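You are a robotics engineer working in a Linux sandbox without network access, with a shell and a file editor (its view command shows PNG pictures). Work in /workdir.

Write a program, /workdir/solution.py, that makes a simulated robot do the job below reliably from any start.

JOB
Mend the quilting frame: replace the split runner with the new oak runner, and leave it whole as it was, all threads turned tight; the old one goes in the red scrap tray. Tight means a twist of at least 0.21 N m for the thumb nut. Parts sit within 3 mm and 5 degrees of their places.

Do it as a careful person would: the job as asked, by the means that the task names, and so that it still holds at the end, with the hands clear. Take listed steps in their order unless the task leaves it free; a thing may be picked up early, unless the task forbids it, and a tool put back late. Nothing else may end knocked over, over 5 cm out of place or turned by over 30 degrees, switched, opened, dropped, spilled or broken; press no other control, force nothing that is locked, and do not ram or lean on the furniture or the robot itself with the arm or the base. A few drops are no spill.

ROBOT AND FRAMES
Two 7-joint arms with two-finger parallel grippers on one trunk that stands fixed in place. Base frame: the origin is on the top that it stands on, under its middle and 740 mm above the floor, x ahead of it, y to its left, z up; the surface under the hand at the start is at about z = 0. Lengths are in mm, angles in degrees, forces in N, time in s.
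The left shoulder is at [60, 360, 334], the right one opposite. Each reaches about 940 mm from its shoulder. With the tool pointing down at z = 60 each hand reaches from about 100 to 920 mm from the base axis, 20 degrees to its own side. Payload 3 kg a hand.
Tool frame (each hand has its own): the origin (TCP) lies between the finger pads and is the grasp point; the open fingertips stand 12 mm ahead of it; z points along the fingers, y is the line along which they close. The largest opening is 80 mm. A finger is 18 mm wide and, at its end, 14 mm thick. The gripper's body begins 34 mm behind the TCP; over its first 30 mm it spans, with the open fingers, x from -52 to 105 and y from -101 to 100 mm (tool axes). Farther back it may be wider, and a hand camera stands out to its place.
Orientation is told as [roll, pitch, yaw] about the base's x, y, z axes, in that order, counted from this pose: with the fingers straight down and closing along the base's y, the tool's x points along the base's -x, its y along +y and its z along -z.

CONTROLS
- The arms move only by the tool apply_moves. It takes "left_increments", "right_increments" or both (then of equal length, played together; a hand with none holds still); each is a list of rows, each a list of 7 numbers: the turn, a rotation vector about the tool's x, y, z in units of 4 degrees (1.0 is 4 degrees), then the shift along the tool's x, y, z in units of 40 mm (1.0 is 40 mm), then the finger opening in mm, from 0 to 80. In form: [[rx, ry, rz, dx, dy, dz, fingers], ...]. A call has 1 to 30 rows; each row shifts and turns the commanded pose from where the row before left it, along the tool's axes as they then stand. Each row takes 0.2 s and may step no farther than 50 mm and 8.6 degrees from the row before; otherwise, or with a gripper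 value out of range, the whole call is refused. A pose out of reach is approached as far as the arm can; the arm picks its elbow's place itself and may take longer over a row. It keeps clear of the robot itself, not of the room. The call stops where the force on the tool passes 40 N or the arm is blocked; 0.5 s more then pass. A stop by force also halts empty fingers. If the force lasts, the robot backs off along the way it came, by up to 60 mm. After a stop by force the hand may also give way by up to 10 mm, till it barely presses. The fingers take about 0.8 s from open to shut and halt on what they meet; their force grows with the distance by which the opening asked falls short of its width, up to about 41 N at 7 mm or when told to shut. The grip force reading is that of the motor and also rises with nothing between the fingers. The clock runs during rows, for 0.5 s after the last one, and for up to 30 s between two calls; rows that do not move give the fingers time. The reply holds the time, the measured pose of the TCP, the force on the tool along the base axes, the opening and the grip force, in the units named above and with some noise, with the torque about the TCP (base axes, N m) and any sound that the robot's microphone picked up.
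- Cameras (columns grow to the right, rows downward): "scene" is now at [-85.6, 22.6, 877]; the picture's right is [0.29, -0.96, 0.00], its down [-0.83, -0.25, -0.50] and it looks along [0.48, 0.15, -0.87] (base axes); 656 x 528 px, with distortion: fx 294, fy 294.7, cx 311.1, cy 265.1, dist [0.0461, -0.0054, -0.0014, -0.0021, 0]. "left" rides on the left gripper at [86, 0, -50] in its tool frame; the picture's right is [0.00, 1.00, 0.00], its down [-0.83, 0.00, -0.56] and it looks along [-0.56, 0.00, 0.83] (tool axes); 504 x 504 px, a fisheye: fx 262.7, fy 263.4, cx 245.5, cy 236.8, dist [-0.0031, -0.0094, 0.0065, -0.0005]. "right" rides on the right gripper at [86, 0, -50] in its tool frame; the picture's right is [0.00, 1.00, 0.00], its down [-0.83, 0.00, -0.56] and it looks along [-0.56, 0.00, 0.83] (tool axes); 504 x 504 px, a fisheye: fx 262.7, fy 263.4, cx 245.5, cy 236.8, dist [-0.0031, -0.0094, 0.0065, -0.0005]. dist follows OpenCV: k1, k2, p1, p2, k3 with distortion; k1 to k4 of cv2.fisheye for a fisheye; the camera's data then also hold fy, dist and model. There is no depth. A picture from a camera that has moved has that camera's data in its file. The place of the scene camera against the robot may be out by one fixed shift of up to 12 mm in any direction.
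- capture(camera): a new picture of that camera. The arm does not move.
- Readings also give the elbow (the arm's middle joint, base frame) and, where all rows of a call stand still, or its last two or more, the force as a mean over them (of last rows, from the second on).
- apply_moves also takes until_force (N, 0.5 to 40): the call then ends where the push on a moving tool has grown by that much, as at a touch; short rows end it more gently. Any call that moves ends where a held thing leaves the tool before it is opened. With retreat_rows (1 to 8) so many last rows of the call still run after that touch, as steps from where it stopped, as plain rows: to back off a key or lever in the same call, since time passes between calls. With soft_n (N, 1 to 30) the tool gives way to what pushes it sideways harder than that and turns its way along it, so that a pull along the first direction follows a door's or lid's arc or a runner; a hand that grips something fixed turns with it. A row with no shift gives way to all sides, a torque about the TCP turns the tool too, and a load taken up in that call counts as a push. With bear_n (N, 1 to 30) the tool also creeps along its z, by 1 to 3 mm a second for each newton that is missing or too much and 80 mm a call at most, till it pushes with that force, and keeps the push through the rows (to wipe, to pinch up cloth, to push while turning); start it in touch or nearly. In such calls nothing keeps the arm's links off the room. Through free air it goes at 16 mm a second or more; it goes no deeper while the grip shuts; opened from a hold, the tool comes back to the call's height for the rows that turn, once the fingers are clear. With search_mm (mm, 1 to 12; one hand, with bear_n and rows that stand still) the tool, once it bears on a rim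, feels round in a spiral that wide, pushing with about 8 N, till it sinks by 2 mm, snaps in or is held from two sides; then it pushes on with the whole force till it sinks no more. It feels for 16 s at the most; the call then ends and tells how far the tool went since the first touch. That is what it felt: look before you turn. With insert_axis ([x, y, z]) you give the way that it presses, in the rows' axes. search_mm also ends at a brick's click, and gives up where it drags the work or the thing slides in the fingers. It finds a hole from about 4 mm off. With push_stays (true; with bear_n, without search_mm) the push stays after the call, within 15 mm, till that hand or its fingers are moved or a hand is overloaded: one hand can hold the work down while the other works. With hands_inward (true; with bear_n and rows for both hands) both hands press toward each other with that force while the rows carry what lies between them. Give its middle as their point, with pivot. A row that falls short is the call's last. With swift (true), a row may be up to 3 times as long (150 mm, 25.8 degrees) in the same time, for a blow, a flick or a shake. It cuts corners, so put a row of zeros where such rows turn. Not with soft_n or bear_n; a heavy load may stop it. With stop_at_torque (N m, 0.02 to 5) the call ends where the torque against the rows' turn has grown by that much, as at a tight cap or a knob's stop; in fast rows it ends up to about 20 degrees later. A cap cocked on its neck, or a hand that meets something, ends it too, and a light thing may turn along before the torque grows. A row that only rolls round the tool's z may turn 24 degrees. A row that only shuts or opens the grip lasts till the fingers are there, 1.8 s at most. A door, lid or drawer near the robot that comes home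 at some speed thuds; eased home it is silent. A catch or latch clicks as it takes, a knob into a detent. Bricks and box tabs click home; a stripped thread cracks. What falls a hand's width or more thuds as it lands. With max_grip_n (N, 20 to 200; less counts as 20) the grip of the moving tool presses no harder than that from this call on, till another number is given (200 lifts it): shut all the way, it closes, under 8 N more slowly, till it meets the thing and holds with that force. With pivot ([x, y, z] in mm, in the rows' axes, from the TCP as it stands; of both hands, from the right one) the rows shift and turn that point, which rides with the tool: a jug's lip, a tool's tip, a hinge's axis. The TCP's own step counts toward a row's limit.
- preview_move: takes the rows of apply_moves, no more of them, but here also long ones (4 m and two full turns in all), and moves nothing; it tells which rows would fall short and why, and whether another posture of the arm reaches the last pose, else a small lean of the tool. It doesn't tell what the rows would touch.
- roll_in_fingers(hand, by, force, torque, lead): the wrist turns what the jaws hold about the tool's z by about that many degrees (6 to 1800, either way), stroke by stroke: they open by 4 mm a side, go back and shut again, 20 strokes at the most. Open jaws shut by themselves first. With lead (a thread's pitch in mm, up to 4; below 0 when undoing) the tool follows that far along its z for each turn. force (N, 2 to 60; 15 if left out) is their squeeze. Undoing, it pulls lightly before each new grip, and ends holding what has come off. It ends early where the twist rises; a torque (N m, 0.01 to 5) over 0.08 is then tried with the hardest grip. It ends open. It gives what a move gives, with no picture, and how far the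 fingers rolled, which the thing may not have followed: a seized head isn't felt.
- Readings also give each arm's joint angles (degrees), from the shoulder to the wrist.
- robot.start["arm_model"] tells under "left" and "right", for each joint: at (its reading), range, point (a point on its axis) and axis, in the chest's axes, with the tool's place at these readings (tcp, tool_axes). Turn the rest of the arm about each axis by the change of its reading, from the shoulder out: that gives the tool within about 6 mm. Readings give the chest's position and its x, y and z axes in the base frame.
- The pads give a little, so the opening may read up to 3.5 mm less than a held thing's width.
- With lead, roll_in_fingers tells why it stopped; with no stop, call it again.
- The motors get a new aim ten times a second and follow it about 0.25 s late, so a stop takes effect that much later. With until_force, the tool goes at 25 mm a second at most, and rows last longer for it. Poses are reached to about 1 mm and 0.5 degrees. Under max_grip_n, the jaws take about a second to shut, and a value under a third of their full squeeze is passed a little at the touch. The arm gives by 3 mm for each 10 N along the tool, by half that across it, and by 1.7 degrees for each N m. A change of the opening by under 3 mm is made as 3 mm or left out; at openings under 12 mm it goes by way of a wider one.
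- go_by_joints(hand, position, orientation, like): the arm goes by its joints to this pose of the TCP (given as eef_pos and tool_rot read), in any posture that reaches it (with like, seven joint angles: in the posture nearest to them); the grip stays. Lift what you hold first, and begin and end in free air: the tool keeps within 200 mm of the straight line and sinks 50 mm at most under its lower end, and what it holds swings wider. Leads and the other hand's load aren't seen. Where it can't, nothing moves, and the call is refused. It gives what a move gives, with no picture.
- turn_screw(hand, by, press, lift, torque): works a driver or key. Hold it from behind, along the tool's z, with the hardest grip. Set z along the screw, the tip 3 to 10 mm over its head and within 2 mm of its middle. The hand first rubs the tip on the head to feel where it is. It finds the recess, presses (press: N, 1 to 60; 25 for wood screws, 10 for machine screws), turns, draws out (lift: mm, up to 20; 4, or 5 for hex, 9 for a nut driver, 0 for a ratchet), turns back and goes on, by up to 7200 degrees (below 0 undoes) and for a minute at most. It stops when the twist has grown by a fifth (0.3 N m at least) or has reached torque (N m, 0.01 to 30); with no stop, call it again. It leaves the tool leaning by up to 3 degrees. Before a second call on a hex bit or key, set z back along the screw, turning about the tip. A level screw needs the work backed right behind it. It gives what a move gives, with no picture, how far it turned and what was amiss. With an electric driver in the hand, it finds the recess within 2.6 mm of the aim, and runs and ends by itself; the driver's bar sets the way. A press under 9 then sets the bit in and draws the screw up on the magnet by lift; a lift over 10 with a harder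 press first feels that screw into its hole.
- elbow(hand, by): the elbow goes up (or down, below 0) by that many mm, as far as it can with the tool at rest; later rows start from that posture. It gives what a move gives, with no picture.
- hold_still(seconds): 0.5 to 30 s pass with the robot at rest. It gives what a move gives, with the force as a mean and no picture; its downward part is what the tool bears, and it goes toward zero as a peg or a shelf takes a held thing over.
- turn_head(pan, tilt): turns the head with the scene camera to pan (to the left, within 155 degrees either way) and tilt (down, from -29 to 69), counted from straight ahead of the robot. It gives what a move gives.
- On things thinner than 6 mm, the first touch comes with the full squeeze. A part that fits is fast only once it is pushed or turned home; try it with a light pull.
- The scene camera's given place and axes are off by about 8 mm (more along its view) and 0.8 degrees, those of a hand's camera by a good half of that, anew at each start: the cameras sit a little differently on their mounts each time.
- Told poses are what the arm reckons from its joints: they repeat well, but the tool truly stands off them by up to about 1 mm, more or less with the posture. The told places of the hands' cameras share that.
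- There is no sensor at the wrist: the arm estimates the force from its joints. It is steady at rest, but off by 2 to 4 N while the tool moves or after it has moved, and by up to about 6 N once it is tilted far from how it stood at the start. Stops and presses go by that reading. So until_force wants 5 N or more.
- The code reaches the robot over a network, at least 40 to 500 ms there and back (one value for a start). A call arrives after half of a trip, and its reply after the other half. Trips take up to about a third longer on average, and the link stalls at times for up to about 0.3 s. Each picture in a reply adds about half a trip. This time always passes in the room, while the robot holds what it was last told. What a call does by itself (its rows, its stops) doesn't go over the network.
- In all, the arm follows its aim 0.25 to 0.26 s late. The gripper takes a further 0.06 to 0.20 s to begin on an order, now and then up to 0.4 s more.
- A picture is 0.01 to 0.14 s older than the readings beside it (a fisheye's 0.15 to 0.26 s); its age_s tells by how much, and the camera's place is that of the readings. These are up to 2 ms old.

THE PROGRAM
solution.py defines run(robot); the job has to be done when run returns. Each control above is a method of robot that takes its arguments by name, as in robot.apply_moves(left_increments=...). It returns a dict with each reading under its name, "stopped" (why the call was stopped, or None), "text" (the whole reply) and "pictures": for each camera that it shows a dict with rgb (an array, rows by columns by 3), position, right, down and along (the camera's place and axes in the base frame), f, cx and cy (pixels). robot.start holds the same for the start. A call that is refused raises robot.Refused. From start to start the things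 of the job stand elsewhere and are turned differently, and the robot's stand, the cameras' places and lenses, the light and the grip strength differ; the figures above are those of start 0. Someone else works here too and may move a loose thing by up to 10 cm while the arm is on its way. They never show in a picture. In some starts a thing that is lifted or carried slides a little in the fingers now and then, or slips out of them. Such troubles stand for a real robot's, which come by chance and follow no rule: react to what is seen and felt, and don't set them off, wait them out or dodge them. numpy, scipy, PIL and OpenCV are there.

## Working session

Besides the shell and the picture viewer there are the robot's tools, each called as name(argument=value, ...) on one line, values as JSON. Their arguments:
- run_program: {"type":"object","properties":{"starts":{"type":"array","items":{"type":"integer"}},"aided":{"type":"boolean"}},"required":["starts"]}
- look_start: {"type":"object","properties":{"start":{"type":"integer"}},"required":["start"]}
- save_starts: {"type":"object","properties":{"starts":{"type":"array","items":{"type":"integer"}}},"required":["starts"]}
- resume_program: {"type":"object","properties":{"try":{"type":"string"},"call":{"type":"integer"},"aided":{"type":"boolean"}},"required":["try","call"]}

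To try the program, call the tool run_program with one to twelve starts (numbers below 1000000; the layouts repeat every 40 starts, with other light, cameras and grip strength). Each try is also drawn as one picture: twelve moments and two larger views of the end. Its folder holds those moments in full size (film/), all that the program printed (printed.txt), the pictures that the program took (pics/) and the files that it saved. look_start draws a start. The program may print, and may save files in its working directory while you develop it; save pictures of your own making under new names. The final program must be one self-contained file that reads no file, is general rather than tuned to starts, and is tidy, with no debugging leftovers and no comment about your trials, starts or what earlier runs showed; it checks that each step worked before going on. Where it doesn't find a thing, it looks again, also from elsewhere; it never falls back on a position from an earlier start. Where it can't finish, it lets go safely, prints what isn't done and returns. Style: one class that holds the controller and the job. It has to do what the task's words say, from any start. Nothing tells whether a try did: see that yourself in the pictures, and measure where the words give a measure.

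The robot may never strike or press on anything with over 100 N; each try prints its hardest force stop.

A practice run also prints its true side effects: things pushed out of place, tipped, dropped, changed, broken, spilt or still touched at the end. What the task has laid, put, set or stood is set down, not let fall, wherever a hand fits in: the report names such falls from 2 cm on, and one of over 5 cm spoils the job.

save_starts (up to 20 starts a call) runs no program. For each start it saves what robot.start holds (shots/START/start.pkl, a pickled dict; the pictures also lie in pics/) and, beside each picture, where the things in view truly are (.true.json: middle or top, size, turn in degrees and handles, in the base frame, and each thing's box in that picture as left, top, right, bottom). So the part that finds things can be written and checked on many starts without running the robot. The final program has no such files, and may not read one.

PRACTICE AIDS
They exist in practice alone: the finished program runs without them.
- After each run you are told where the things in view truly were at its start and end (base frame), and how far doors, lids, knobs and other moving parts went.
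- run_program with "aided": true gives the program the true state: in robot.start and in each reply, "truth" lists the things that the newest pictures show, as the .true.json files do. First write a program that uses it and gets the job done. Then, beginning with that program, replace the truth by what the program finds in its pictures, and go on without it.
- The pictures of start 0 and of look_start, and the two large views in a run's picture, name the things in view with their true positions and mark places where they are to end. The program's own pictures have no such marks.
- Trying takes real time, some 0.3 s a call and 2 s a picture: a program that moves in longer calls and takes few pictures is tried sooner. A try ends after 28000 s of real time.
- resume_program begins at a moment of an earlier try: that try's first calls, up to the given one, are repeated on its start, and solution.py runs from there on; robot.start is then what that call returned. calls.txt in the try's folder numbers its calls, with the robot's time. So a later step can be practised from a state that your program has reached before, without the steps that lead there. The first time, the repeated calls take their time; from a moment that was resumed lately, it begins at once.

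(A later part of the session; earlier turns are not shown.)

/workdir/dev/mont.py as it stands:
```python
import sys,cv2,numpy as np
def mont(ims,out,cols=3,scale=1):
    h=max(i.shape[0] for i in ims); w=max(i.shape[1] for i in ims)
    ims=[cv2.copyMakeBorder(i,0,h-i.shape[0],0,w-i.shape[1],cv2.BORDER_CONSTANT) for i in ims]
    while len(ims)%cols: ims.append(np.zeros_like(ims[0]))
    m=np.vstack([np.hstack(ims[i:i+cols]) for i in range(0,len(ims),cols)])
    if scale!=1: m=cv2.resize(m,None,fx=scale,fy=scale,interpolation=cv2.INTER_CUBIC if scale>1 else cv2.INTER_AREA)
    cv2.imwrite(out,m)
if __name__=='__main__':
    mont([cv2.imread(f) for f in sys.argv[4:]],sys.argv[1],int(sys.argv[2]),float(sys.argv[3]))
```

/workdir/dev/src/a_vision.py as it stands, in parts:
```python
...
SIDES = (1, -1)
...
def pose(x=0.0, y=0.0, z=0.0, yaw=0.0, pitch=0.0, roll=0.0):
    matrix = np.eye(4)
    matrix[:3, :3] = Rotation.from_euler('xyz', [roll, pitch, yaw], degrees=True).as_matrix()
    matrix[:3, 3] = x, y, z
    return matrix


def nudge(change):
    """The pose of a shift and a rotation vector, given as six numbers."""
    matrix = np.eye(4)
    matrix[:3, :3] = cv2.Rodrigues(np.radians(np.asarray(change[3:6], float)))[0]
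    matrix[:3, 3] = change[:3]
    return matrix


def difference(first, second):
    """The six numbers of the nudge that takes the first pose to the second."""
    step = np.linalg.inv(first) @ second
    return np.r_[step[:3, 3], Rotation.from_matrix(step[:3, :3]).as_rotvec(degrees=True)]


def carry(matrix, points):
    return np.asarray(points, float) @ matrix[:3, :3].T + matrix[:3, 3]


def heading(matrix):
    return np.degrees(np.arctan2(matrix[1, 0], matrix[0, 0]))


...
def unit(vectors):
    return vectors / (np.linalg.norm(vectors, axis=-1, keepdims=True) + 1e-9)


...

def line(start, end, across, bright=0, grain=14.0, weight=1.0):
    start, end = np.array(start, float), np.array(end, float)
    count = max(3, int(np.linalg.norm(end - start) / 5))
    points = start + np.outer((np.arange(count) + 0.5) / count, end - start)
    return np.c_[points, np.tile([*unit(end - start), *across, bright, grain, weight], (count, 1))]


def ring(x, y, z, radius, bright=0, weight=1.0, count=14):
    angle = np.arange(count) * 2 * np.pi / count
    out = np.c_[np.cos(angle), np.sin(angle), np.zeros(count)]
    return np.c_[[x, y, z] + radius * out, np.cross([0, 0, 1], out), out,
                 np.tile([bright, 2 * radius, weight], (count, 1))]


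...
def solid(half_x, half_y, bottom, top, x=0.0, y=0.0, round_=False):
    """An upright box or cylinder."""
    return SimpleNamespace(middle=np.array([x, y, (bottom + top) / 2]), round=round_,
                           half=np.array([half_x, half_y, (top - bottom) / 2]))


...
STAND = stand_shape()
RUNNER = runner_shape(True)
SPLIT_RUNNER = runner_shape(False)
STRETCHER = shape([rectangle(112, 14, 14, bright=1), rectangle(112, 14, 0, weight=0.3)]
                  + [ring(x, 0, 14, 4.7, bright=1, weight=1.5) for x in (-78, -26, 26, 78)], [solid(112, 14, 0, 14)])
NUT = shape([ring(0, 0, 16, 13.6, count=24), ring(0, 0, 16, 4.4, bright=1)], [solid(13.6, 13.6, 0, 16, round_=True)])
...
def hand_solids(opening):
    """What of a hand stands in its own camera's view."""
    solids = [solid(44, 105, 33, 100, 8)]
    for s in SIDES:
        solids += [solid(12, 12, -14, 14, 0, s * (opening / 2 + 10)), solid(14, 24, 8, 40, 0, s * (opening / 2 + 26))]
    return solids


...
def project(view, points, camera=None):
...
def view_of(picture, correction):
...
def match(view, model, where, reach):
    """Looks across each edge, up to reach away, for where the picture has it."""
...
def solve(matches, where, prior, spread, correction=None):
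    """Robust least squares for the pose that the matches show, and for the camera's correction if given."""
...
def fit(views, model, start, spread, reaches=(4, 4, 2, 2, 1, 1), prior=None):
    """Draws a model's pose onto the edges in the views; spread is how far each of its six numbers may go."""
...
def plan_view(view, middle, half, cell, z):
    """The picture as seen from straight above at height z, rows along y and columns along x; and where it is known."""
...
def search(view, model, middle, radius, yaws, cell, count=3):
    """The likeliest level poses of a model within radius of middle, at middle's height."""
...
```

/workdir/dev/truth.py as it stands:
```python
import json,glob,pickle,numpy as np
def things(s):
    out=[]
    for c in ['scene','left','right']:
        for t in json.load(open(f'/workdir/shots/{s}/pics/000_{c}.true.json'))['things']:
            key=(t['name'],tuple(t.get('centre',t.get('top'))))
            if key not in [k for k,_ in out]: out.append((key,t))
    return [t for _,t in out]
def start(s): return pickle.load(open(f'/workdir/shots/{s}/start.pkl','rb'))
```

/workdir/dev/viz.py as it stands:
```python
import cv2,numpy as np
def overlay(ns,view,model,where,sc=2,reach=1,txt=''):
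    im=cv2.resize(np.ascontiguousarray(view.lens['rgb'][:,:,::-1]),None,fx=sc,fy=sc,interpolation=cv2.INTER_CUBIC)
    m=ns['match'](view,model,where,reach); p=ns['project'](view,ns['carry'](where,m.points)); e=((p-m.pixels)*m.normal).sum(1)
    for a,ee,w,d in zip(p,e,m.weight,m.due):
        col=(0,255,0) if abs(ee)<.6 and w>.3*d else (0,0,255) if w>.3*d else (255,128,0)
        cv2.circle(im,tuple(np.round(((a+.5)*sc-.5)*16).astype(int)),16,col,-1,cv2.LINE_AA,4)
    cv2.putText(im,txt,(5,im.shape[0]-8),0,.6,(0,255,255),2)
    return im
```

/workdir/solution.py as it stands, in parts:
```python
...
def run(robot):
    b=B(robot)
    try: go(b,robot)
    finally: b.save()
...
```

View /workdir/dev/m.png

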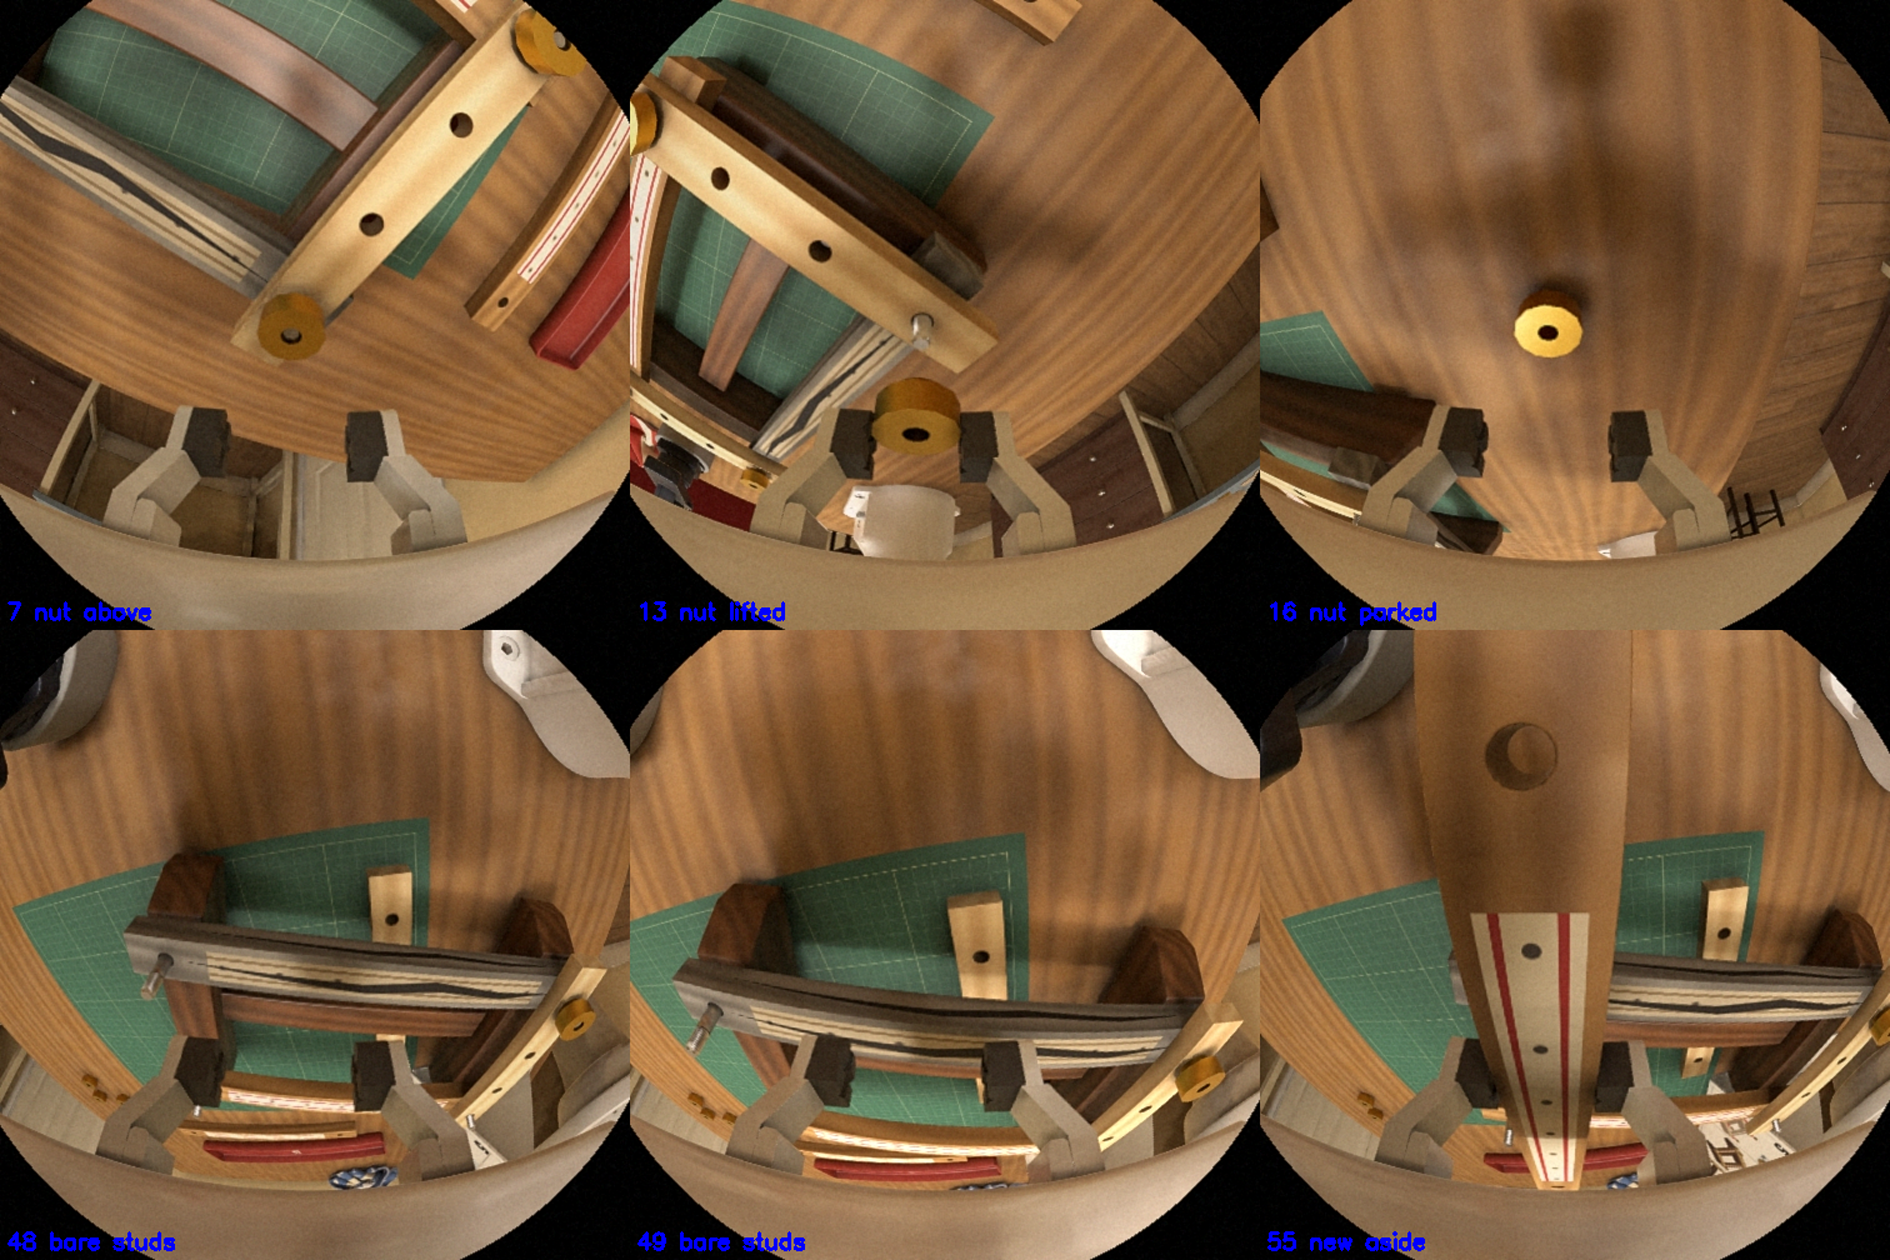

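```bash
cd /workdir/dev; python3 - <<'E'
import pickle
S=pickle.load(open('../runs/006_start2/shots.pkl','rb'))
o=S[1][2]; print({k:(v if k not in('pictures','truth') else '..') for k,v in o.items()}); print({k:v for k,v in o['pictures']['right'].items() if k!='rgb'})
from truth import *
exec(open('src/a_vision.py').read())
np.set_printoptions(precision=4,suppress=True)
for s in (0,5,9):
  o=start(s)
  for h in('left','right'):
    r=o[h+'_tool_rot']; H=pose(*o[h+'_eef_pos'],r[2],r[1],r[0]); print(s,h,(np.linalg.inv(H)@view_of(o['pictures'][h],np.zeros(6)).told)[:3].ravel())
E
```

```text
{'stopped': None, 'text': 'taken', 'taken': '', 'truth': '..', 'pictures': '..'}
{'position': array([319. , -70.2, 306.2]), 'right': array([-1.9e-03,  1.0e+00, -1.0e-04]), 'down': array([0.9697, 0.0018, 0.2442]), 'along': array([ 2.442e-01,  3.000e-04, -9.697e-01]), 'f': 262.7, 'cx': 245.5, 'cy': 236.8, 'fy': 263.4, 'dist': array([-0.0031, -0.0094,  0.0065, -0.0005]), 'model': 'fisheye', 'age_s': 0.225}
0 left [ -0.0011   0.8268   0.5626 -86.3011   1.       0.001    0.0005   0.6373
  -0.0001   0.5626  -0.8268  50.399 ]
0 right [ -0.0008   0.8268   0.5625 -87.2      1.       0.0006   0.0005   0.1
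   0.       0.5625  -0.8268  50.2   ]
5 left [ -0.0003   0.8262   0.5632 -85.6889   1.       0.       0.0005   0.2506
   0.0004   0.5632  -0.8262  50.5505]
5 right [  0.0005   0.8268   0.5625 -86.1      1.      -0.0009   0.0006   0.5
   0.001    0.5625  -0.8268  49.7   ]
9 left [  0.0001   0.8264   0.563  -86.3      1.      -0.0002   0.0001  -0.7
   0.0001   0.563   -0.8264  50.2   ]
9 right [ -0.0003   0.8264   0.5631 -85.8      1.       0.0001   0.0004  -0.3
   0.0003   0.5631  -0.8264  50.2   ]
```

```bash
cd /workdir/dev; python3 - <<'E'
import pickle,re
exec(open('src/a_vision.py').read())
np.set_printoptions(precision=2,suppress=True)
for run in('007_start2','007_start22'):
    S=pickle.load(open(f'../runs/{run}/shots.pkl','rb'))
    L=[l for l in open(f'../runs/{run}/printed.txt') if l.startswith('still')][:6]
    for l,o in zip(L,[o for c,t,o in S if t=='calib']):
        p,r=[eval(x) for x in re.findall(r'\[[^\]]*\]',l)[:2]]
        H=pose(*p,r[2],r[1],r[0]); M=np.linalg.inv(H)@view_of(o['pictures']['right'],np.zeros(6)).told
        print(p,r,M[:3,3],np.degrees(M[[0,2,0],[0,0,2]]))
    from truth import start
    o=start(int(run.split('start')[1])); h='right'
    r=o[h+'_tool_rot']; H=pose(*o[h+'_eef_pos'],r[2],r[1],r[0]); print('start',(np.linalg.inv(H)@view_of(o['pictures'][h],np.zeros(6)).told)[:3,3])
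E
```

```text
[382.0, -70.4, 230.1] [0.1, 20.1, -0.1] [-85.24  -0.22  50.48] [-0.08  0.1  32.25]
[342.0, -30.0, 229.7] [0.0, 20.0, 90.1] [-86.4   -0.79  49.96] [ 0.01  0.05 32.26]
[302.3, -69.5, 230.4] [0.2, 20.1, 179.8] [-86.51   0.35  49.59] [ 0.05 -0.09 32.26]
[352.1, -69.9, 150.2] [0.2, 0.0, 180.0] [-86.9    0.07  50.  ] [ 0.02 -0.1  32.2 ]
[342.1, -80.2, 170.0] [0.1, -9.9, 90.0] [-86.06  -0.81  50.14] [ 0.01  0.05 32.25]
[332.2, -70.4, 149.9] [0.0, -0.2, 0.1] [-85.42   0.05  50.4 ] [-0.03  0.13 32.21]
start [-85.59  -0.4   50.15]
[312.0, 13.1, 230.1] [0.0, 19.9, 0.0] [-85.87  -0.4   50.06] [-0.07  0.1  32.17]
[272.3, 53.3, 229.7] [0.0, 20.1, 89.9] [-86.31  -0.41  50.2 ] [-0.04  0.08 32.27]
[232.3, 13.2, 229.7] [0.1, 20.0, 180.0] [-86.34   0.39  50.09] [-0.   -0.09 32.3 ]
[282.5, 13.3, 149.7] [0.0, -0.2, 180.0] [-86.53   0.7   49.8 ] [ 0.02 -0.09 32.25]
[271.8, 3.1, 170.2] [-0.2, -10.0, 90.1] [-86.8   -0.51  50.23] [-0.    0.04 32.29]
[261.8, 12.8, 150.0] [0.0, 0.2, 0.2] [-85.68  -0.4   50.4 ] [ 0.02  0.06 32.14]
start [-85.7  -0.7  49.9]
```

```bash
cd /workdir/dev; cat > t_cal.py <<'E'
import sys,time,pickle,re
exec(open('src/a_vision.py').read())
from viz import overlay
from mont import mont
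np.set_printoptions(precision=2,suppress=True,linewidth=200)
FRAME=[(STAND,pose()),(RUNNER,pose(0,78,50)),(SPLIT_RUNNER,pose(0,-78,50))]+[(STRETCHER,pose(s*125,0,68,90)) for s in SIDES]+[(NUT,pose(s*125,t*78,82)) for s in SIDES for t in SIDES]
MOUNT=np.eye(4); MOUNT[:3]=[[0,.8268,.5625,-86],[1,0,0,0],[0,.5625,-.8268,50]]; MOUNT[:3,:3]=Rotation.from_matrix(MOUNT[:3,:3]).as_matrix()
def hview(o,corr,h='right',w=80,H=None):
    v=view_of(o['pictures'][h],corr)
    if H is not None: v.told=H@MOUNT; v.camera=v.told@nudge(corr)
    v.hand=v.told@np.linalg.inv(MOUNT); v.blocks=[(hand_solids(w),v.hand)]; return v
def calib(run,tag='calib',reading=False,verbose=True):
    S=pickle.load(open(f'../runs/{run}/shots.pkl','rb'))
    O=[o for c,t,o in S if t==tag]
    T=[t for t in (O[0]['truth']['things'] if isinstance(O[0]['truth'],dict) else O[0]['truth']) if t['name']=='frame stand'][0]
    Hs=[None]*6
    if reading:
        Hs=[]
        for l in [l for l in open(f'../runs/{run}/printed.txt') if l.startswith('still')][:6]:
            p,r=[eval(x) for x in re.findall(r'\[[^\]]*\]',l)[:2]]; Hs.append(pose(*p,r[2],r[1],r[0]))
    V=[hview(o,np.zeros(6),H=H) for o,H in zip(O,Hs)]; M=[]
    for v in V:
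        t0=time.time()
        c=search(v,FRAME,[T['centre'][0]+20,T['centre'][1]-30,0],120,T['yaw']+np.arange(-31,30,2.5),3,1)[0]
        r=fit([v],FRAME,c,[10,10,8,1,1,5],(5,5,3,3,2,1,1)); M.append(match(v,FRAME,r.pose,1))
        if verbose: print(r.pose[:3,3],round(heading(r.pose),2),difference(pose(yaw=heading(r.pose)),r.pose)[3:5],round(r.score,2),round(search.scores[-1],2),round(time.time()-t0,2))
    P=pose(*r.pose[:2,3],0,heading(r.pose)); corr=np.zeros(6); W=P
    for it in range(5):
        if it>=2: M=[match(v,FRAME,W,1) for v in V]
        else:
            for m in M: m.window=m.window*(4 if it==0 else .25)
        r=solve(M,W,P,[30,30,1,.05,.05,5],corr); W,corr=r.pose,r.correction
        for v in V: v.camera=v.told@nudge(corr)
    print(run,reading,W[:3,3],round(heading(W),2),corr,round(r.score,3))
    print(T['centre'],T['yaw'],r.doubt)
    for v in V:
        r=fit([v],FRAME,W,[3,3,1,.05,.05,2],(2,1,1)); print('  single',difference(W,r.pose),round(r.score,2))
    return S,V,W,corr
if __name__=='__main__':
    for run in ('006_start2','007_start2','007_start22'):
        if run[2]=='7': calib(run,reading=True,verbose=False)
        S,V,W,corr=calib(run)
    mont([overlay(globals(),v,FRAME,W) for v in (V[0],V[3])],'m.png',2)
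E
python3 t_cal.py
```

```text
[345.07 -74.54   1.49] -10.28 [0.48 0.17] 0.91 0.58 0.33
[347.74 -67.19   1.42] -10.25 [-0.03  0.47] 0.93 0.62 0.31
[340.18 -64.54   1.48] -10.19 [-0.29 -0.01] 0.93 0.6 0.32
[341.76 -63.78   3.29] -10.2 [-0.25 -0.28] 0.9 0.44 0.38
[348.46 -68.87   3.28] -10.4 [-0.06  0.25] 0.89 0.52 0.35
[344.43 -75.28   2.36] -10.34 [0.36 0.29] 0.88 0.49 0.33
006_start2 False [342.9  -69.61  -0.71] -10.36 [ 7.03 -3.66  1.93 -0.15 -0.36 -0.08] 0.839
[342.0, -70.0, 48.0] -10.0 [0.04 0.03 0.15 0.03 0.02 0.09 0.16 0.15 0.13 0.03 0.05 0.08]
  single [-0.2   0.03 -0.42  0.01 -0.01  0.08] 0.9
  single [-0.24 -0.05 -0.51  0.02  0.01  0.11] 0.93
  single [-0.34 -0.08 -0.46 -0.    0.01  0.17] 0.92
  single [ 0.2   0.24  0.61  0.01 -0.08  0.01] 0.9
  single [ 0.02 -0.06  0.3   0.04 -0.03 -0.21] 0.88
  single [ 0.08 -0.04 -0.31  0.    0.   -0.12] 0.89
007_start2 True [341.94 -70.07  -0.5 ] -9.9 [ 6.5  -3.45  1.27 -0.09 -0.1  -0.43] 0.887
[342.0, -70.0, 48.0] -10.0 [0.03 0.03 0.14 0.03 0.02 0.08 0.14 0.14 0.12 0.02 0.04 0.07]
  single [-0.31  0.05  0.02  0.01 -0.   -0.03] 0.9
  single [-0.13  0.38 -0.13  0.02  0.02  0.03] 0.92
  single [ 0.23  0.23  0.15 -0.01  0.01 -0.  ] 0.92
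  single [-0.06 -0.17  0.23 -0.02  0.02  0.01] 0.89
  single [-0.05 -0.08 -0.01  0.01 -0.    0.04] 0.89
  single [ 0.14 -0.1  -0.13 -0.   -0.01 -0.04] 0.89
[345.16 -75.07   1.7 ] -10.29 [0.33 0.15] 0.91 0.59 0.39
[348.01 -67.23   1.5 ] -10.29 [-0.03  0.44] 0.93 0.62 0.34
[340.11 -64.15   1.45] -10.31 [-0.24  0.01] 0.93 0.6 0.31
[341.07 -64.08   2.45] -10.21 [-0.36 -0.08] 0.89 0.46 0.33
[348.15 -68.89   2.76] -10.11 [-0.17  0.44] 0.9 0.56 0.35
[344.35 -75.53   2.53] -10.2 [0.37 0.22] 0.88 0.48 0.4
007_start2 False [342.68 -69.78  -0.8 ] -9.93 [ 6.49 -3.54  1.75 -0.09 -0.14 -0.42] 0.903
[342.0, -70.0, 48.0] -10.0 [0.03 0.03 0.13 0.03 0.02 0.08 0.14 0.13 0.11 0.02 0.04 0.07]
  single [-0.03  0.05  0.04  0.01 -0.    0.02] 0.9
  single [-0.05 -0.04 -0.2   0.01  0.02  0.01] 0.92
  single [-0.11  0.2  -0.23 -0.01  0.01 -0.01] 0.92
  single [ 0.01 -0.04  0.02 -0.01  0.01 -0.02] 0.9
  single [-0.02 -0.08  0.06 -0.01  0.    0.03] 0.9
  single [ 0.07 -0.    0.09  0.01  0.01 -0.01] 0.89
007_start22 True [272.46  13.9    0.16] 5.71 [-1.74 -0.38  1.43  0.28 -0.17 -0.06] 0.91
[272.0, 13.0, 48.0] 5.0 [0.03 0.03 0.13 0.03 0.02 0.08 0.14 0.13 0.11 0.02 0.04 0.07]
  single [ 0.18 -0.29 -0.17  0.01 -0.01 -0.04] 0.93
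  single [-0.14 -0.05 -0.2   0.02  0.01  0.01] 0.94
  single [ 0.08 -0.   -0.09 -0.02  0.01 -0.02] 0.93
  single [-0.01  0.03  0.22 -0.01 -0.01  0.02] 0.9
  single [-0.06  0.   -0.07 -0.01 -0.01 -0.  ] 0.9
  single [-0.    0.12  0.01 -0.   -0.01  0.01] 0.9
[274.    16.65   1.59] 5.67 [ 0.43 -0.33] 0.93 0.59 0.29
[269.52  15.47   1.89] 5.71 [0.5  0.34] 0.94 0.61 0.29
[270.88  11.14   1.91] 5.7 [-0.18  0.39] 0.94 0.59 0.29
[272.43  11.12   2.09] 5.75 [-0.07  0.27] 0.9 0.46 0.31
[270.29  13.58   2.12] 5.78 [0.37 0.12] 0.9 0.56 0.3
[272.89  16.22   2.27] 5.74 [ 0.24 -0.22] 0.9 0.49 0.31
007_start22 False [272.55  13.7   -0.69] 5.35 [-1.43 -0.82  2.35  0.26 -0.31  0.27] 0.909
[272.0, 13.0, 48.0] 5.0 [0.03 0.03 0.13 0.03 0.02 0.08 0.14 0.13 0.11 0.02 0.04 0.07]
  single [-0.17 -0.01 -0.32  0.02 -0.01 -0.01] 0.92
  single [-0.17  0.05 -0.03  0.02  0.01  0.02] 0.94
  single [-0.02  0.29  0.   -0.    0.01  0.02] 0.93
  single [ 0.09 -0.11 -0.06 -0.01 -0.02  0.01] 0.9
  single [ 0.03 -0.02  0.07  0.02  0.02  0.  ] 0.9
  single [ 0.1  -0.01  0.11  0.02  0.    0.  ] 0.89
```

View /workdir/dev/m.png

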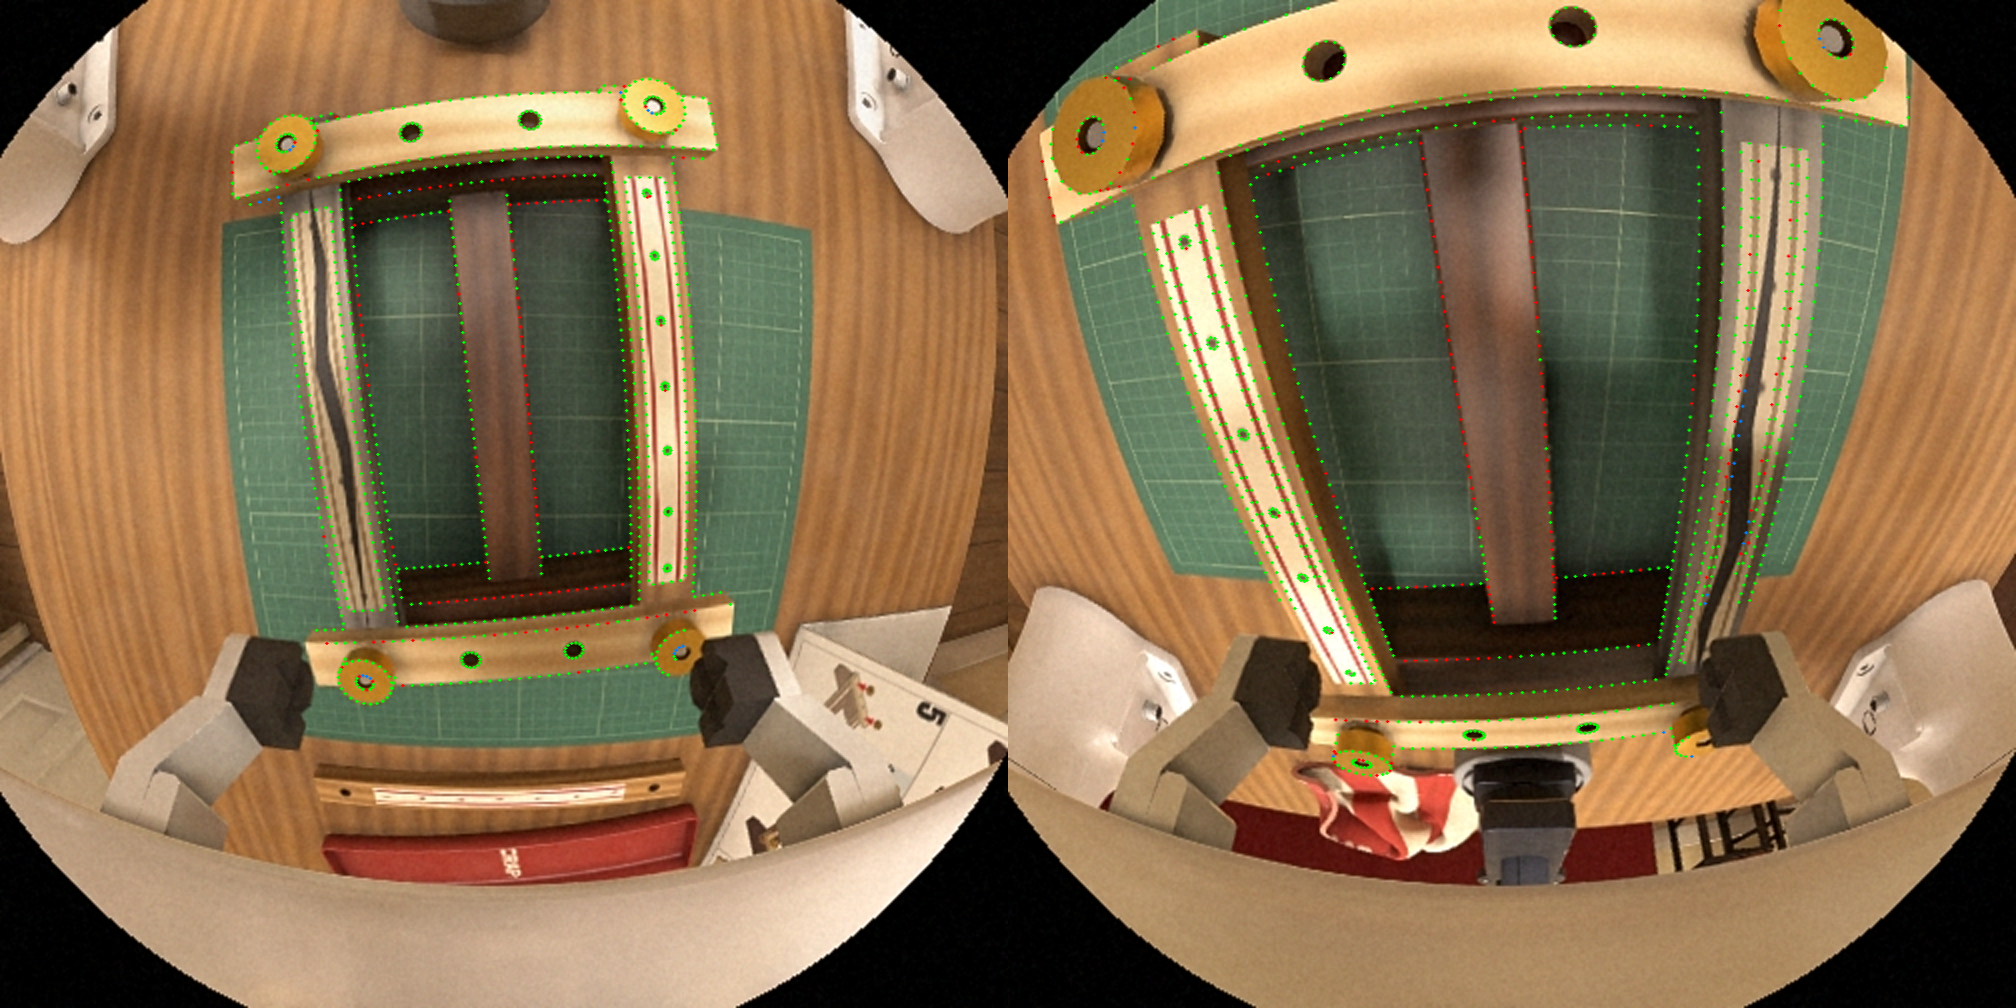

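```bash
cd /workdir/dev; cat > t_dims.py <<'E'
from t_cal import *
from scipy.optimize import least_squares
D=[calib(r,verbose=False)[1:3] for r in('007_start2','007_start22')]
def test(name,make,x0,seat,reach=2,others=FRAME):
    x=np.array(x0,float)
    for it in range(4):
        obs=[]
        for V,W in D:
            for v in V:
                Wv=fit([v],FRAME,W,[3,3,1,.05,.05,2],(1,)).pose
                for st in seat:
                    e=make(*x); e=np.c_[e,np.arange(len(e))]
                    f=SimpleNamespace(edges=e,solids=[])
                    keep=v.blocks; v.blocks=keep+[([solid(b.half[0]-1.6,b.half[1]-1.6,b.middle[2]-b.half[2]+1.6,b.middle[2]+b.half[2]-1.6,*b.middle[:2],b.round) for b in fo.solids],Wv@s) for fo,s in others]
                    m=match(v,[(f,pose())],Wv@st,reach if it<2 else 1); v.blocks=keep
                    if len(m.points)==0: continue
                    idx=np.linalg.norm(m.points[:,None]-e[None,:,:3],axis=2).argmin(1)
                    obs.append((v,Wv@st,idx,m))
        n=len(e)
        def res(y):
            e=make(*y); return np.concatenate([((project(v,carry(T,e[idx,:3]))-m.pixels)*m.normal).sum(1)*np.sqrt(m.weight/m.due) for v,T,idx,m in obs])
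        r=least_squares(res,x,loss='cauchy',f_scale=.4); x=r.x
    print(name,x,len(r.fun),np.median(abs(r.fun)).round(2))
I=[pose()]
test('bar',lambda w,z:np.vstack([line([-95,s*w,z],[95,s*w,z],[0,s,0]) for s in SIDES]),[15,30],I)
test('foot inner top',lambda w,z:np.vstack([line([s*w,-60,z],[s*w,60,z],[s,0,0]) for s in SIDES]),[107,50],I)
test('foot inner bottom',lambda w:np.vstack([line([s*w,-60,0],[s*w,60,0],[s,0,0]) for s in SIDES]),[107],I)
S=[pose(s*125,0,68,90) for s in SIDES]
test('stretcher top',lambda w,z:np.vstack([line([-60,s*w,z],[60,s*w,z],[0,-s,0],1) for s in SIDES]),[14,14],S)
test('stretcher end',lambda w,z:np.vstack([line([s*w,-12,z],[s*w,12,z],[-s,0,0],1) for s in SIDES]),[112,14],S)
test('stretcher hole',lambda a,r,z:np.vstack([ring(s*a,0,z,r,1) for s in SIDES]),[26,4.7,14],S)
N=[pose(s*125,t*78,82) for s in SIDES for t in SIDES]
test('nut',lambda r,z:ring(0,0,z,r,0,count=24),[13.6,16],N)
test('nut hole',lambda r,z:ring(0,0,z,r,1),[4.4,16],N)
test('nut bottom',lambda r,z:ring(0,0,z,r,0,count=24),[13.6,1],N)
for R in ([pose(0,78,50)],[pose(0,-78,50)]):
    test('tape',lambda w,z,o:np.vstack([line([-90,s*w+o,z],[90,s*w+o,z],[0,-s,0],1) for s in SIDES]),[10,18,0],R,1)
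    test('tape end',lambda w,z,o:np.vstack([line([s*w+o,-9,z],[s*w+o,9,z],[-s,0,0],1) for s in SIDES]),[100,18,0],R)
    test('runner',lambda w,z,o:np.vstack([line([-90,s*w+o,z],[90,s*w+o,z],[0,-s,0],0) for s in SIDES]),[15,18,0],R,1)
    test('stripe',lambda c,h,o:np.vstack([line([-90,s*(c+t*h)+o,18],[90,s*(c+t*h)+o,18],[0,s*t,0],1,2) for s in SIDES for t in SIDES]),[6,1,0],R,1)
    test('tack',lambda c,r,o,z:np.vstack([ring(c*k+o,0,z,r,1) for k in range(-3,4)]),[30.6,1.8,0,18],R,1)
E
python3 t_dims.py | grep -v single
```

```text
007_start2 False [342.68 -69.78  -0.8 ] -9.93 [ 6.49 -3.54  1.75 -0.09 -0.14 -0.42] 0.903
[342.0, -70.0, 48.0] -10.0 [0.03 0.03 0.13 0.03 0.02 0.08 0.14 0.13 0.11 0.02 0.04 0.07]
007_start22 False [272.55  13.7   -0.69] 5.35 [-1.43 -0.82  2.35  0.26 -0.31  0.27] 0.909
[272.0, 13.0, 48.0] 5.0 [0.03 0.03 0.13 0.03 0.02 0.08 0.14 0.13 0.11 0.02 0.04 0.07]
bar [14.62 27.98] 836 0.2Traceback (most recent call last):
  File "/workdir/dev/t_dims.py", line 26, in <module>
    test('foot inner top',lambda w,z:np.vstack([line([s*w,-60,z],[s*w,60,z],[s,0,0]) for s in SIDES]),[107,50],I)
    ~~~~^^^^^^^^^^^^^^^^^^^^^^^^^^^^^^^^^^^^^^^^^^^^^^^^^^^^^^^^^^^^^^^^^^^^^^^^^^^^^^^^^^^^^^^^^^^^^^^^^^^^^^^^^
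  File "/workdir/dev/t_dims.py", line 22, in test
    r=least_squares(res,x,loss='cauchy',f_scale=.4); x=r.x
    return func(*args, **kwargs)
    vector_fun = VectorFunction(
        fun_wrapped,
    ...<6 lines>...
        workers=workers
    )
    self._update_fun()
    ~~~~~~~~~~~~~~~~^^
    self.f = self.fun_wrapped(xp_copy(self.x))
             ~~~~~~~~~~~~~~~~^^^^^^^^^^^^^^^^^
    return np.atleast_1d(self.fun(x))
                         ~~~~~~~~^^^
    return self.f(x, *self.args, **self.kwargs)
           ~~~~~~^^^^^^^^^^^^^^^^^^^^^^^^^^^^^^
  File "/workdir/dev/t_dims.py", line 21, in res
    e=make(*y); return np.concatenate([((project(v,carry(T,e[idx,:3]))-m.pixels)*m.normal).sum(1)*np.sqrt(m.weight/m.due) for v,T,idx,m in obs])
                       ~~~~~~~~~~~~~~^^^^^^^^^^^^^^^^^^^^^^^^^^^^^^^^^^^^^^^^^^^^^^^^^^^^^^^^^^^^^^^^^^^^^^^^^^^^^^^^^^^^^^^^^^^^^^^^^^^^^^^^^^^
ValueError: need at least one array to concatenate
```

```bash
cd /workdir/dev; python3 - <<'E'
s=open('t_dims.py').read()
s=s.replace("for v,T,idx,m in obs])","for v,T,idx,m in obs]+[(y-x0)*.3])").replace("D=[calib","""def line(start, end, across, bright=0, grain=14.0, weight=1.0):
    start, end = np.array(start, float), np.array(end, float); count=12
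    points = start + np.outer((np.arange(count) + 0.5) / count, end - start)
    return np.c_[points, np.tile([*unit(end - start), *across, bright, grain, weight], (count, 1))]
D=[calib""").replace("        n=len(e)\n","        if not obs: break\n")
open('t_dims.py','w').write(s)
E
python3 t_dims.py | grep -v single
```

```text
007_start2 False [342.68 -69.78  -0.8 ] -9.93 [ 6.49 -3.54  1.75 -0.09 -0.14 -0.42] 0.903
[342.0, -70.0, 48.0] -10.0 [0.03 0.03 0.13 0.03 0.02 0.08 0.14 0.13 0.11 0.02 0.04 0.07]
007_start22 False [272.55  13.7   -0.69] 5.35 [-1.43 -0.82  2.35  0.26 -0.31  0.27] 0.909
[272.0, 13.0, 48.0] 5.0 [0.03 0.03 0.13 0.03 0.02 0.08 0.14 0.13 0.11 0.02 0.04 0.07]
bar [14.64 28.05] 266 0.2
foot inner top [108.22  47.83] 290 0.26
foot inner bottom [107.8] 199 0.25
stretcher top [13.96 13.93] 547 0.09
stretcher end [111.87  13.74] 287 0.11
stretcher hole [25.99  4.68 13.86] 675 0.13
nut [13.69 16.  ] 884 0.16
nut hole [ 4.28 15.9 ] 541 0.11
nut bottom [13.49  0.22] 605 0.59
tape [10.13 18.16  0.08] 282 0.1
tape end [100.12  18.37  -0.02] 266 0.13
runner [14.98 17.81  0.04] 282 0.09
stripe [6.02 0.98 0.01] 139 0.1
tack [30.68  1.62  0.03 18.23] 1098 0.12
tape [10.03 18.23  0.01] 282 0.08
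tape end [100.04  18.27   0.05] 267 0.1
runner [14.94 17.71  0.03] 282 0.11
stripe [ 6.    0.96 -0.17] 236 0.13
tack [30.74  1.73  0.03 17.94] 1140 0.21
```

```bash
cd /workdir/dev; python3 - <<'E'
import numpy as np
a,b=np.hypot(316,82.5),np.hypot(384,82.5)
def ik(r,z):
    r=r-88; z=z+207-334; D=np.hypot(r,z)
    el=np.arccos((a*a+b*b-D*D)/2/a/b); sh=np.arccos((a*a+D*D-b*b)/2/a/D); return np.array([np.arctan2(z,r)+sh,el])
def fk(q):
    u=q[0]; f=u-(np.pi-q[1]); return a*np.cos(u)+b*np.cos(f)+88,a*np.sin(u)+b*np.sin(f)+334-207
for r0,r1,z0,z1 in((300,770,150,150),(300,550,150,150),(500,770,150,150),(330,770,430,150),(330,700,430,265)):
    print([tuple(np.round(fk(ik(r0,z0)*(1-t)+ik(r1,z1)*t)).tolist()) for t in np.linspace(0,1,7)])
E
grep -h "^gj" ../runs/007_start22/printed.txt | cut -c1-260 | head -12
cat > t_ground.py <<'E'
exec(open('src/a_vision.py').read())
from truth import start
from mont import mont
ims=[]
for s in (0,5,4,27,21,2,8,39,17,13):
    v=view_of(start(s)['pictures']['scene'],np.zeros(6))
    im,known=plan_view(v,(400,50),120,5,0); im=cv2.GaussianBlur(im,(0,0),1.2); L=np.log(im+10)
    f=lambda x,lo,hi:cv2.applyColorMap(np.clip((x-lo)/(hi-lo)*255,0,255).astype(np.uint8),cv2.COLORMAP_JET)
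    ims+=[im[...,::-1].astype(np.uint8),f(L[...,0]-L[...,1],-.3,.8),f(L[...,1]-L[...,2],0,.8),f(L.mean(2),3.5,5.5)]
mont(ims,'m.png',8)
E
python3 t_ground.py
```

```text
[(300.0, 150.0), (400.0, 178.0), (496.0, 194.0), (584.0, 198.0), (661.0, 191.0), (724.0, 174.0), (770.0, 150.0)]
[(300.0, 150.0), (343.0, 159.0), (387.0, 165.0), (429.0, 166.0), (471.0, 164.0), (511.0, 159.0), (550.0, 150.0)]
[(500.0, 150.0), (560.0, 156.0), (614.0, 159.0), (663.0, 160.0), (706.0, 159.0), (742.0, 155.0), (770.0, 150.0)]
[(330.0, 430.0), (415.0, 441.0), (504.0, 428.0), (591.0, 389.0), (668.0, 328.0), (729.0, 247.0), (770.0, 150.0)]
[(330.0, 430.0), (394.0, 437.0), (461.0, 430.0), (528.0, 409.0), (592.0, 374.0), (650.0, 326.0), (700.0, 265.0)]
gj [400. 480. 400.] [0, 0, 20] like [-19. -36.   0. 143.   0.  73.   1.] -> t 1.8 [399.7, 480.7, 400.3] [-0.2, 0.1, 20.0] F [-1.6, -0.7, -0.3] T -0.08 w 80.0 0.0 q [-19, -36, -1, 143, 0, 73, 1] None {}
gj [312.  13. 230.] [0, 20, 0] like [ 56.  -8.   0. 144.   0.  44.  56.] -> t 5.0 [311.6, 13.4, 230.0] [0.0, 19.9, 0.0] F [1.9, -1.0, 0.7] T -0.15 w 80.0 0.0 q [59, -2, -8, 135, 17, 60, 40] None {}
gj [272.  53. 230.] [0, 20, 90] like [ 63.  -6.   0. 142.   0.  44. -27.] -> t 9.4 [272.2, 53.4, 229.5] [0.0, 20.2, 90.1] F [0.3, 1.7, 0.5] T -0.01 w 80.0 0.0 q [64, 4, 2, 128, -9, 68, -20] None {}
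gj [232.  13. 230.] [0, 20, 180] like [  65.  -15.    0.  151.    0.   43. -115.] -> t 14.2 [232.3, 13.1, 229.6] [0.1, 20.0, -179.9] F [1.4, 1.7, 1.5] T 0.01 w 80.0 0.1 q [49, -18, 21, 156, -22, 36, -93] None {}
gj [282.  13. 150.] [0, 0, 180] like [  59.    0.    0.  150.    0.   30. -121.] -> t 17.8 [282.8, 13.3, 149.5] [0.0, -0.3, 180.0] F [1.1, 0.2, 1.0] T -0.01 w 80.0 0.1 q [50, 0, 9, 150, 0, 30, -121] None {}
gj [272.   3. 170.] [0, -10, 90] like [ 60.  -5.   0. 152.   0.  33. -30.] -> t 22.7 [271.7, 3.0, 170.1] [-0.2, -10.0, 90.0] F [2.6, -1.8, -0.6] T 0.01 w 80.0 0.1 q [65, -7, -6, 158, 12, 21, -41] None {}
gj [262.  13. 150.] [0, 0, 0] like [ 62.  -1.   0. 152.   0.  29.  62.] -> t 28.6 [261.9, 12.8, 150.0] [0.0, 0.2, 0.1] F [1.1, 0.2, -0.4] T -0.08 w 80.0 0.2 q [57, -1, 4, 152, 1, 30, 61] None {}
gj [700.   0. 150.] [0, 0, 90] like [ 29.  45.   0.  79.   0.  56. -61.] -> t 34.4 [700.3, -0.1, 149.7] [0.2, 0.1, 89.9] F [0.9, 0.3, 0.6] T -0.03 w 80.0 0.1 q [29, 45, 0, 79, 0, 57, -60] None {}
gj [ 400. -330.  150.] [0, 0, 0] like [  5. -14.   0. 167.   0.  27.   5.] -> t 38.0 [399.7, -330.4, 150.2] [0.2, 0.2, 0.1] F [1.5, -0.4, 2.0] T -0.04 w 80.0 0.0 q [5, -14, 0, 167, 0, 28, 5] None {}
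gj [300. 200. 150.] [0, 0, 180] like [  67.   24.    0.  114.    0.   42. -113.] -> t 41.8 [299.7, 200.1, 149.7] [0.2, -0.1, -179.7] F [0.5, -0.9, 1.9] T -0.08 w 80.0 0.1 q [64, 24, 3, 114, -2, 42, -112] None {}
gj [390. 102. 150.] [0, 0, np.float64(99.46120614459542)] like [ 54.  18.   0. 124.   0.  38. -45.] -> t 44.4 [389.8, 101.7, 149.7] [0.1, -0.2, 99.6] F [1.8, 0.7, 0.5] T -0.09 w 80.0 0.0 q [53, 18, 2, 124, 0, 38, -45] None {}
gj [450. -50. 250.] [0, 0, 0] like [ 38.  -2.   0. 134.   0.  48.  38.] -> t 157.2 [450.0, -50.5, 250.5] [-0.1, -0.2, 0.1] F [0.2, 0.4, -1.0] T -0.05 w 39.7 0.0 q [46, -2, -8, 134, -1, 48, 39] None {}
```

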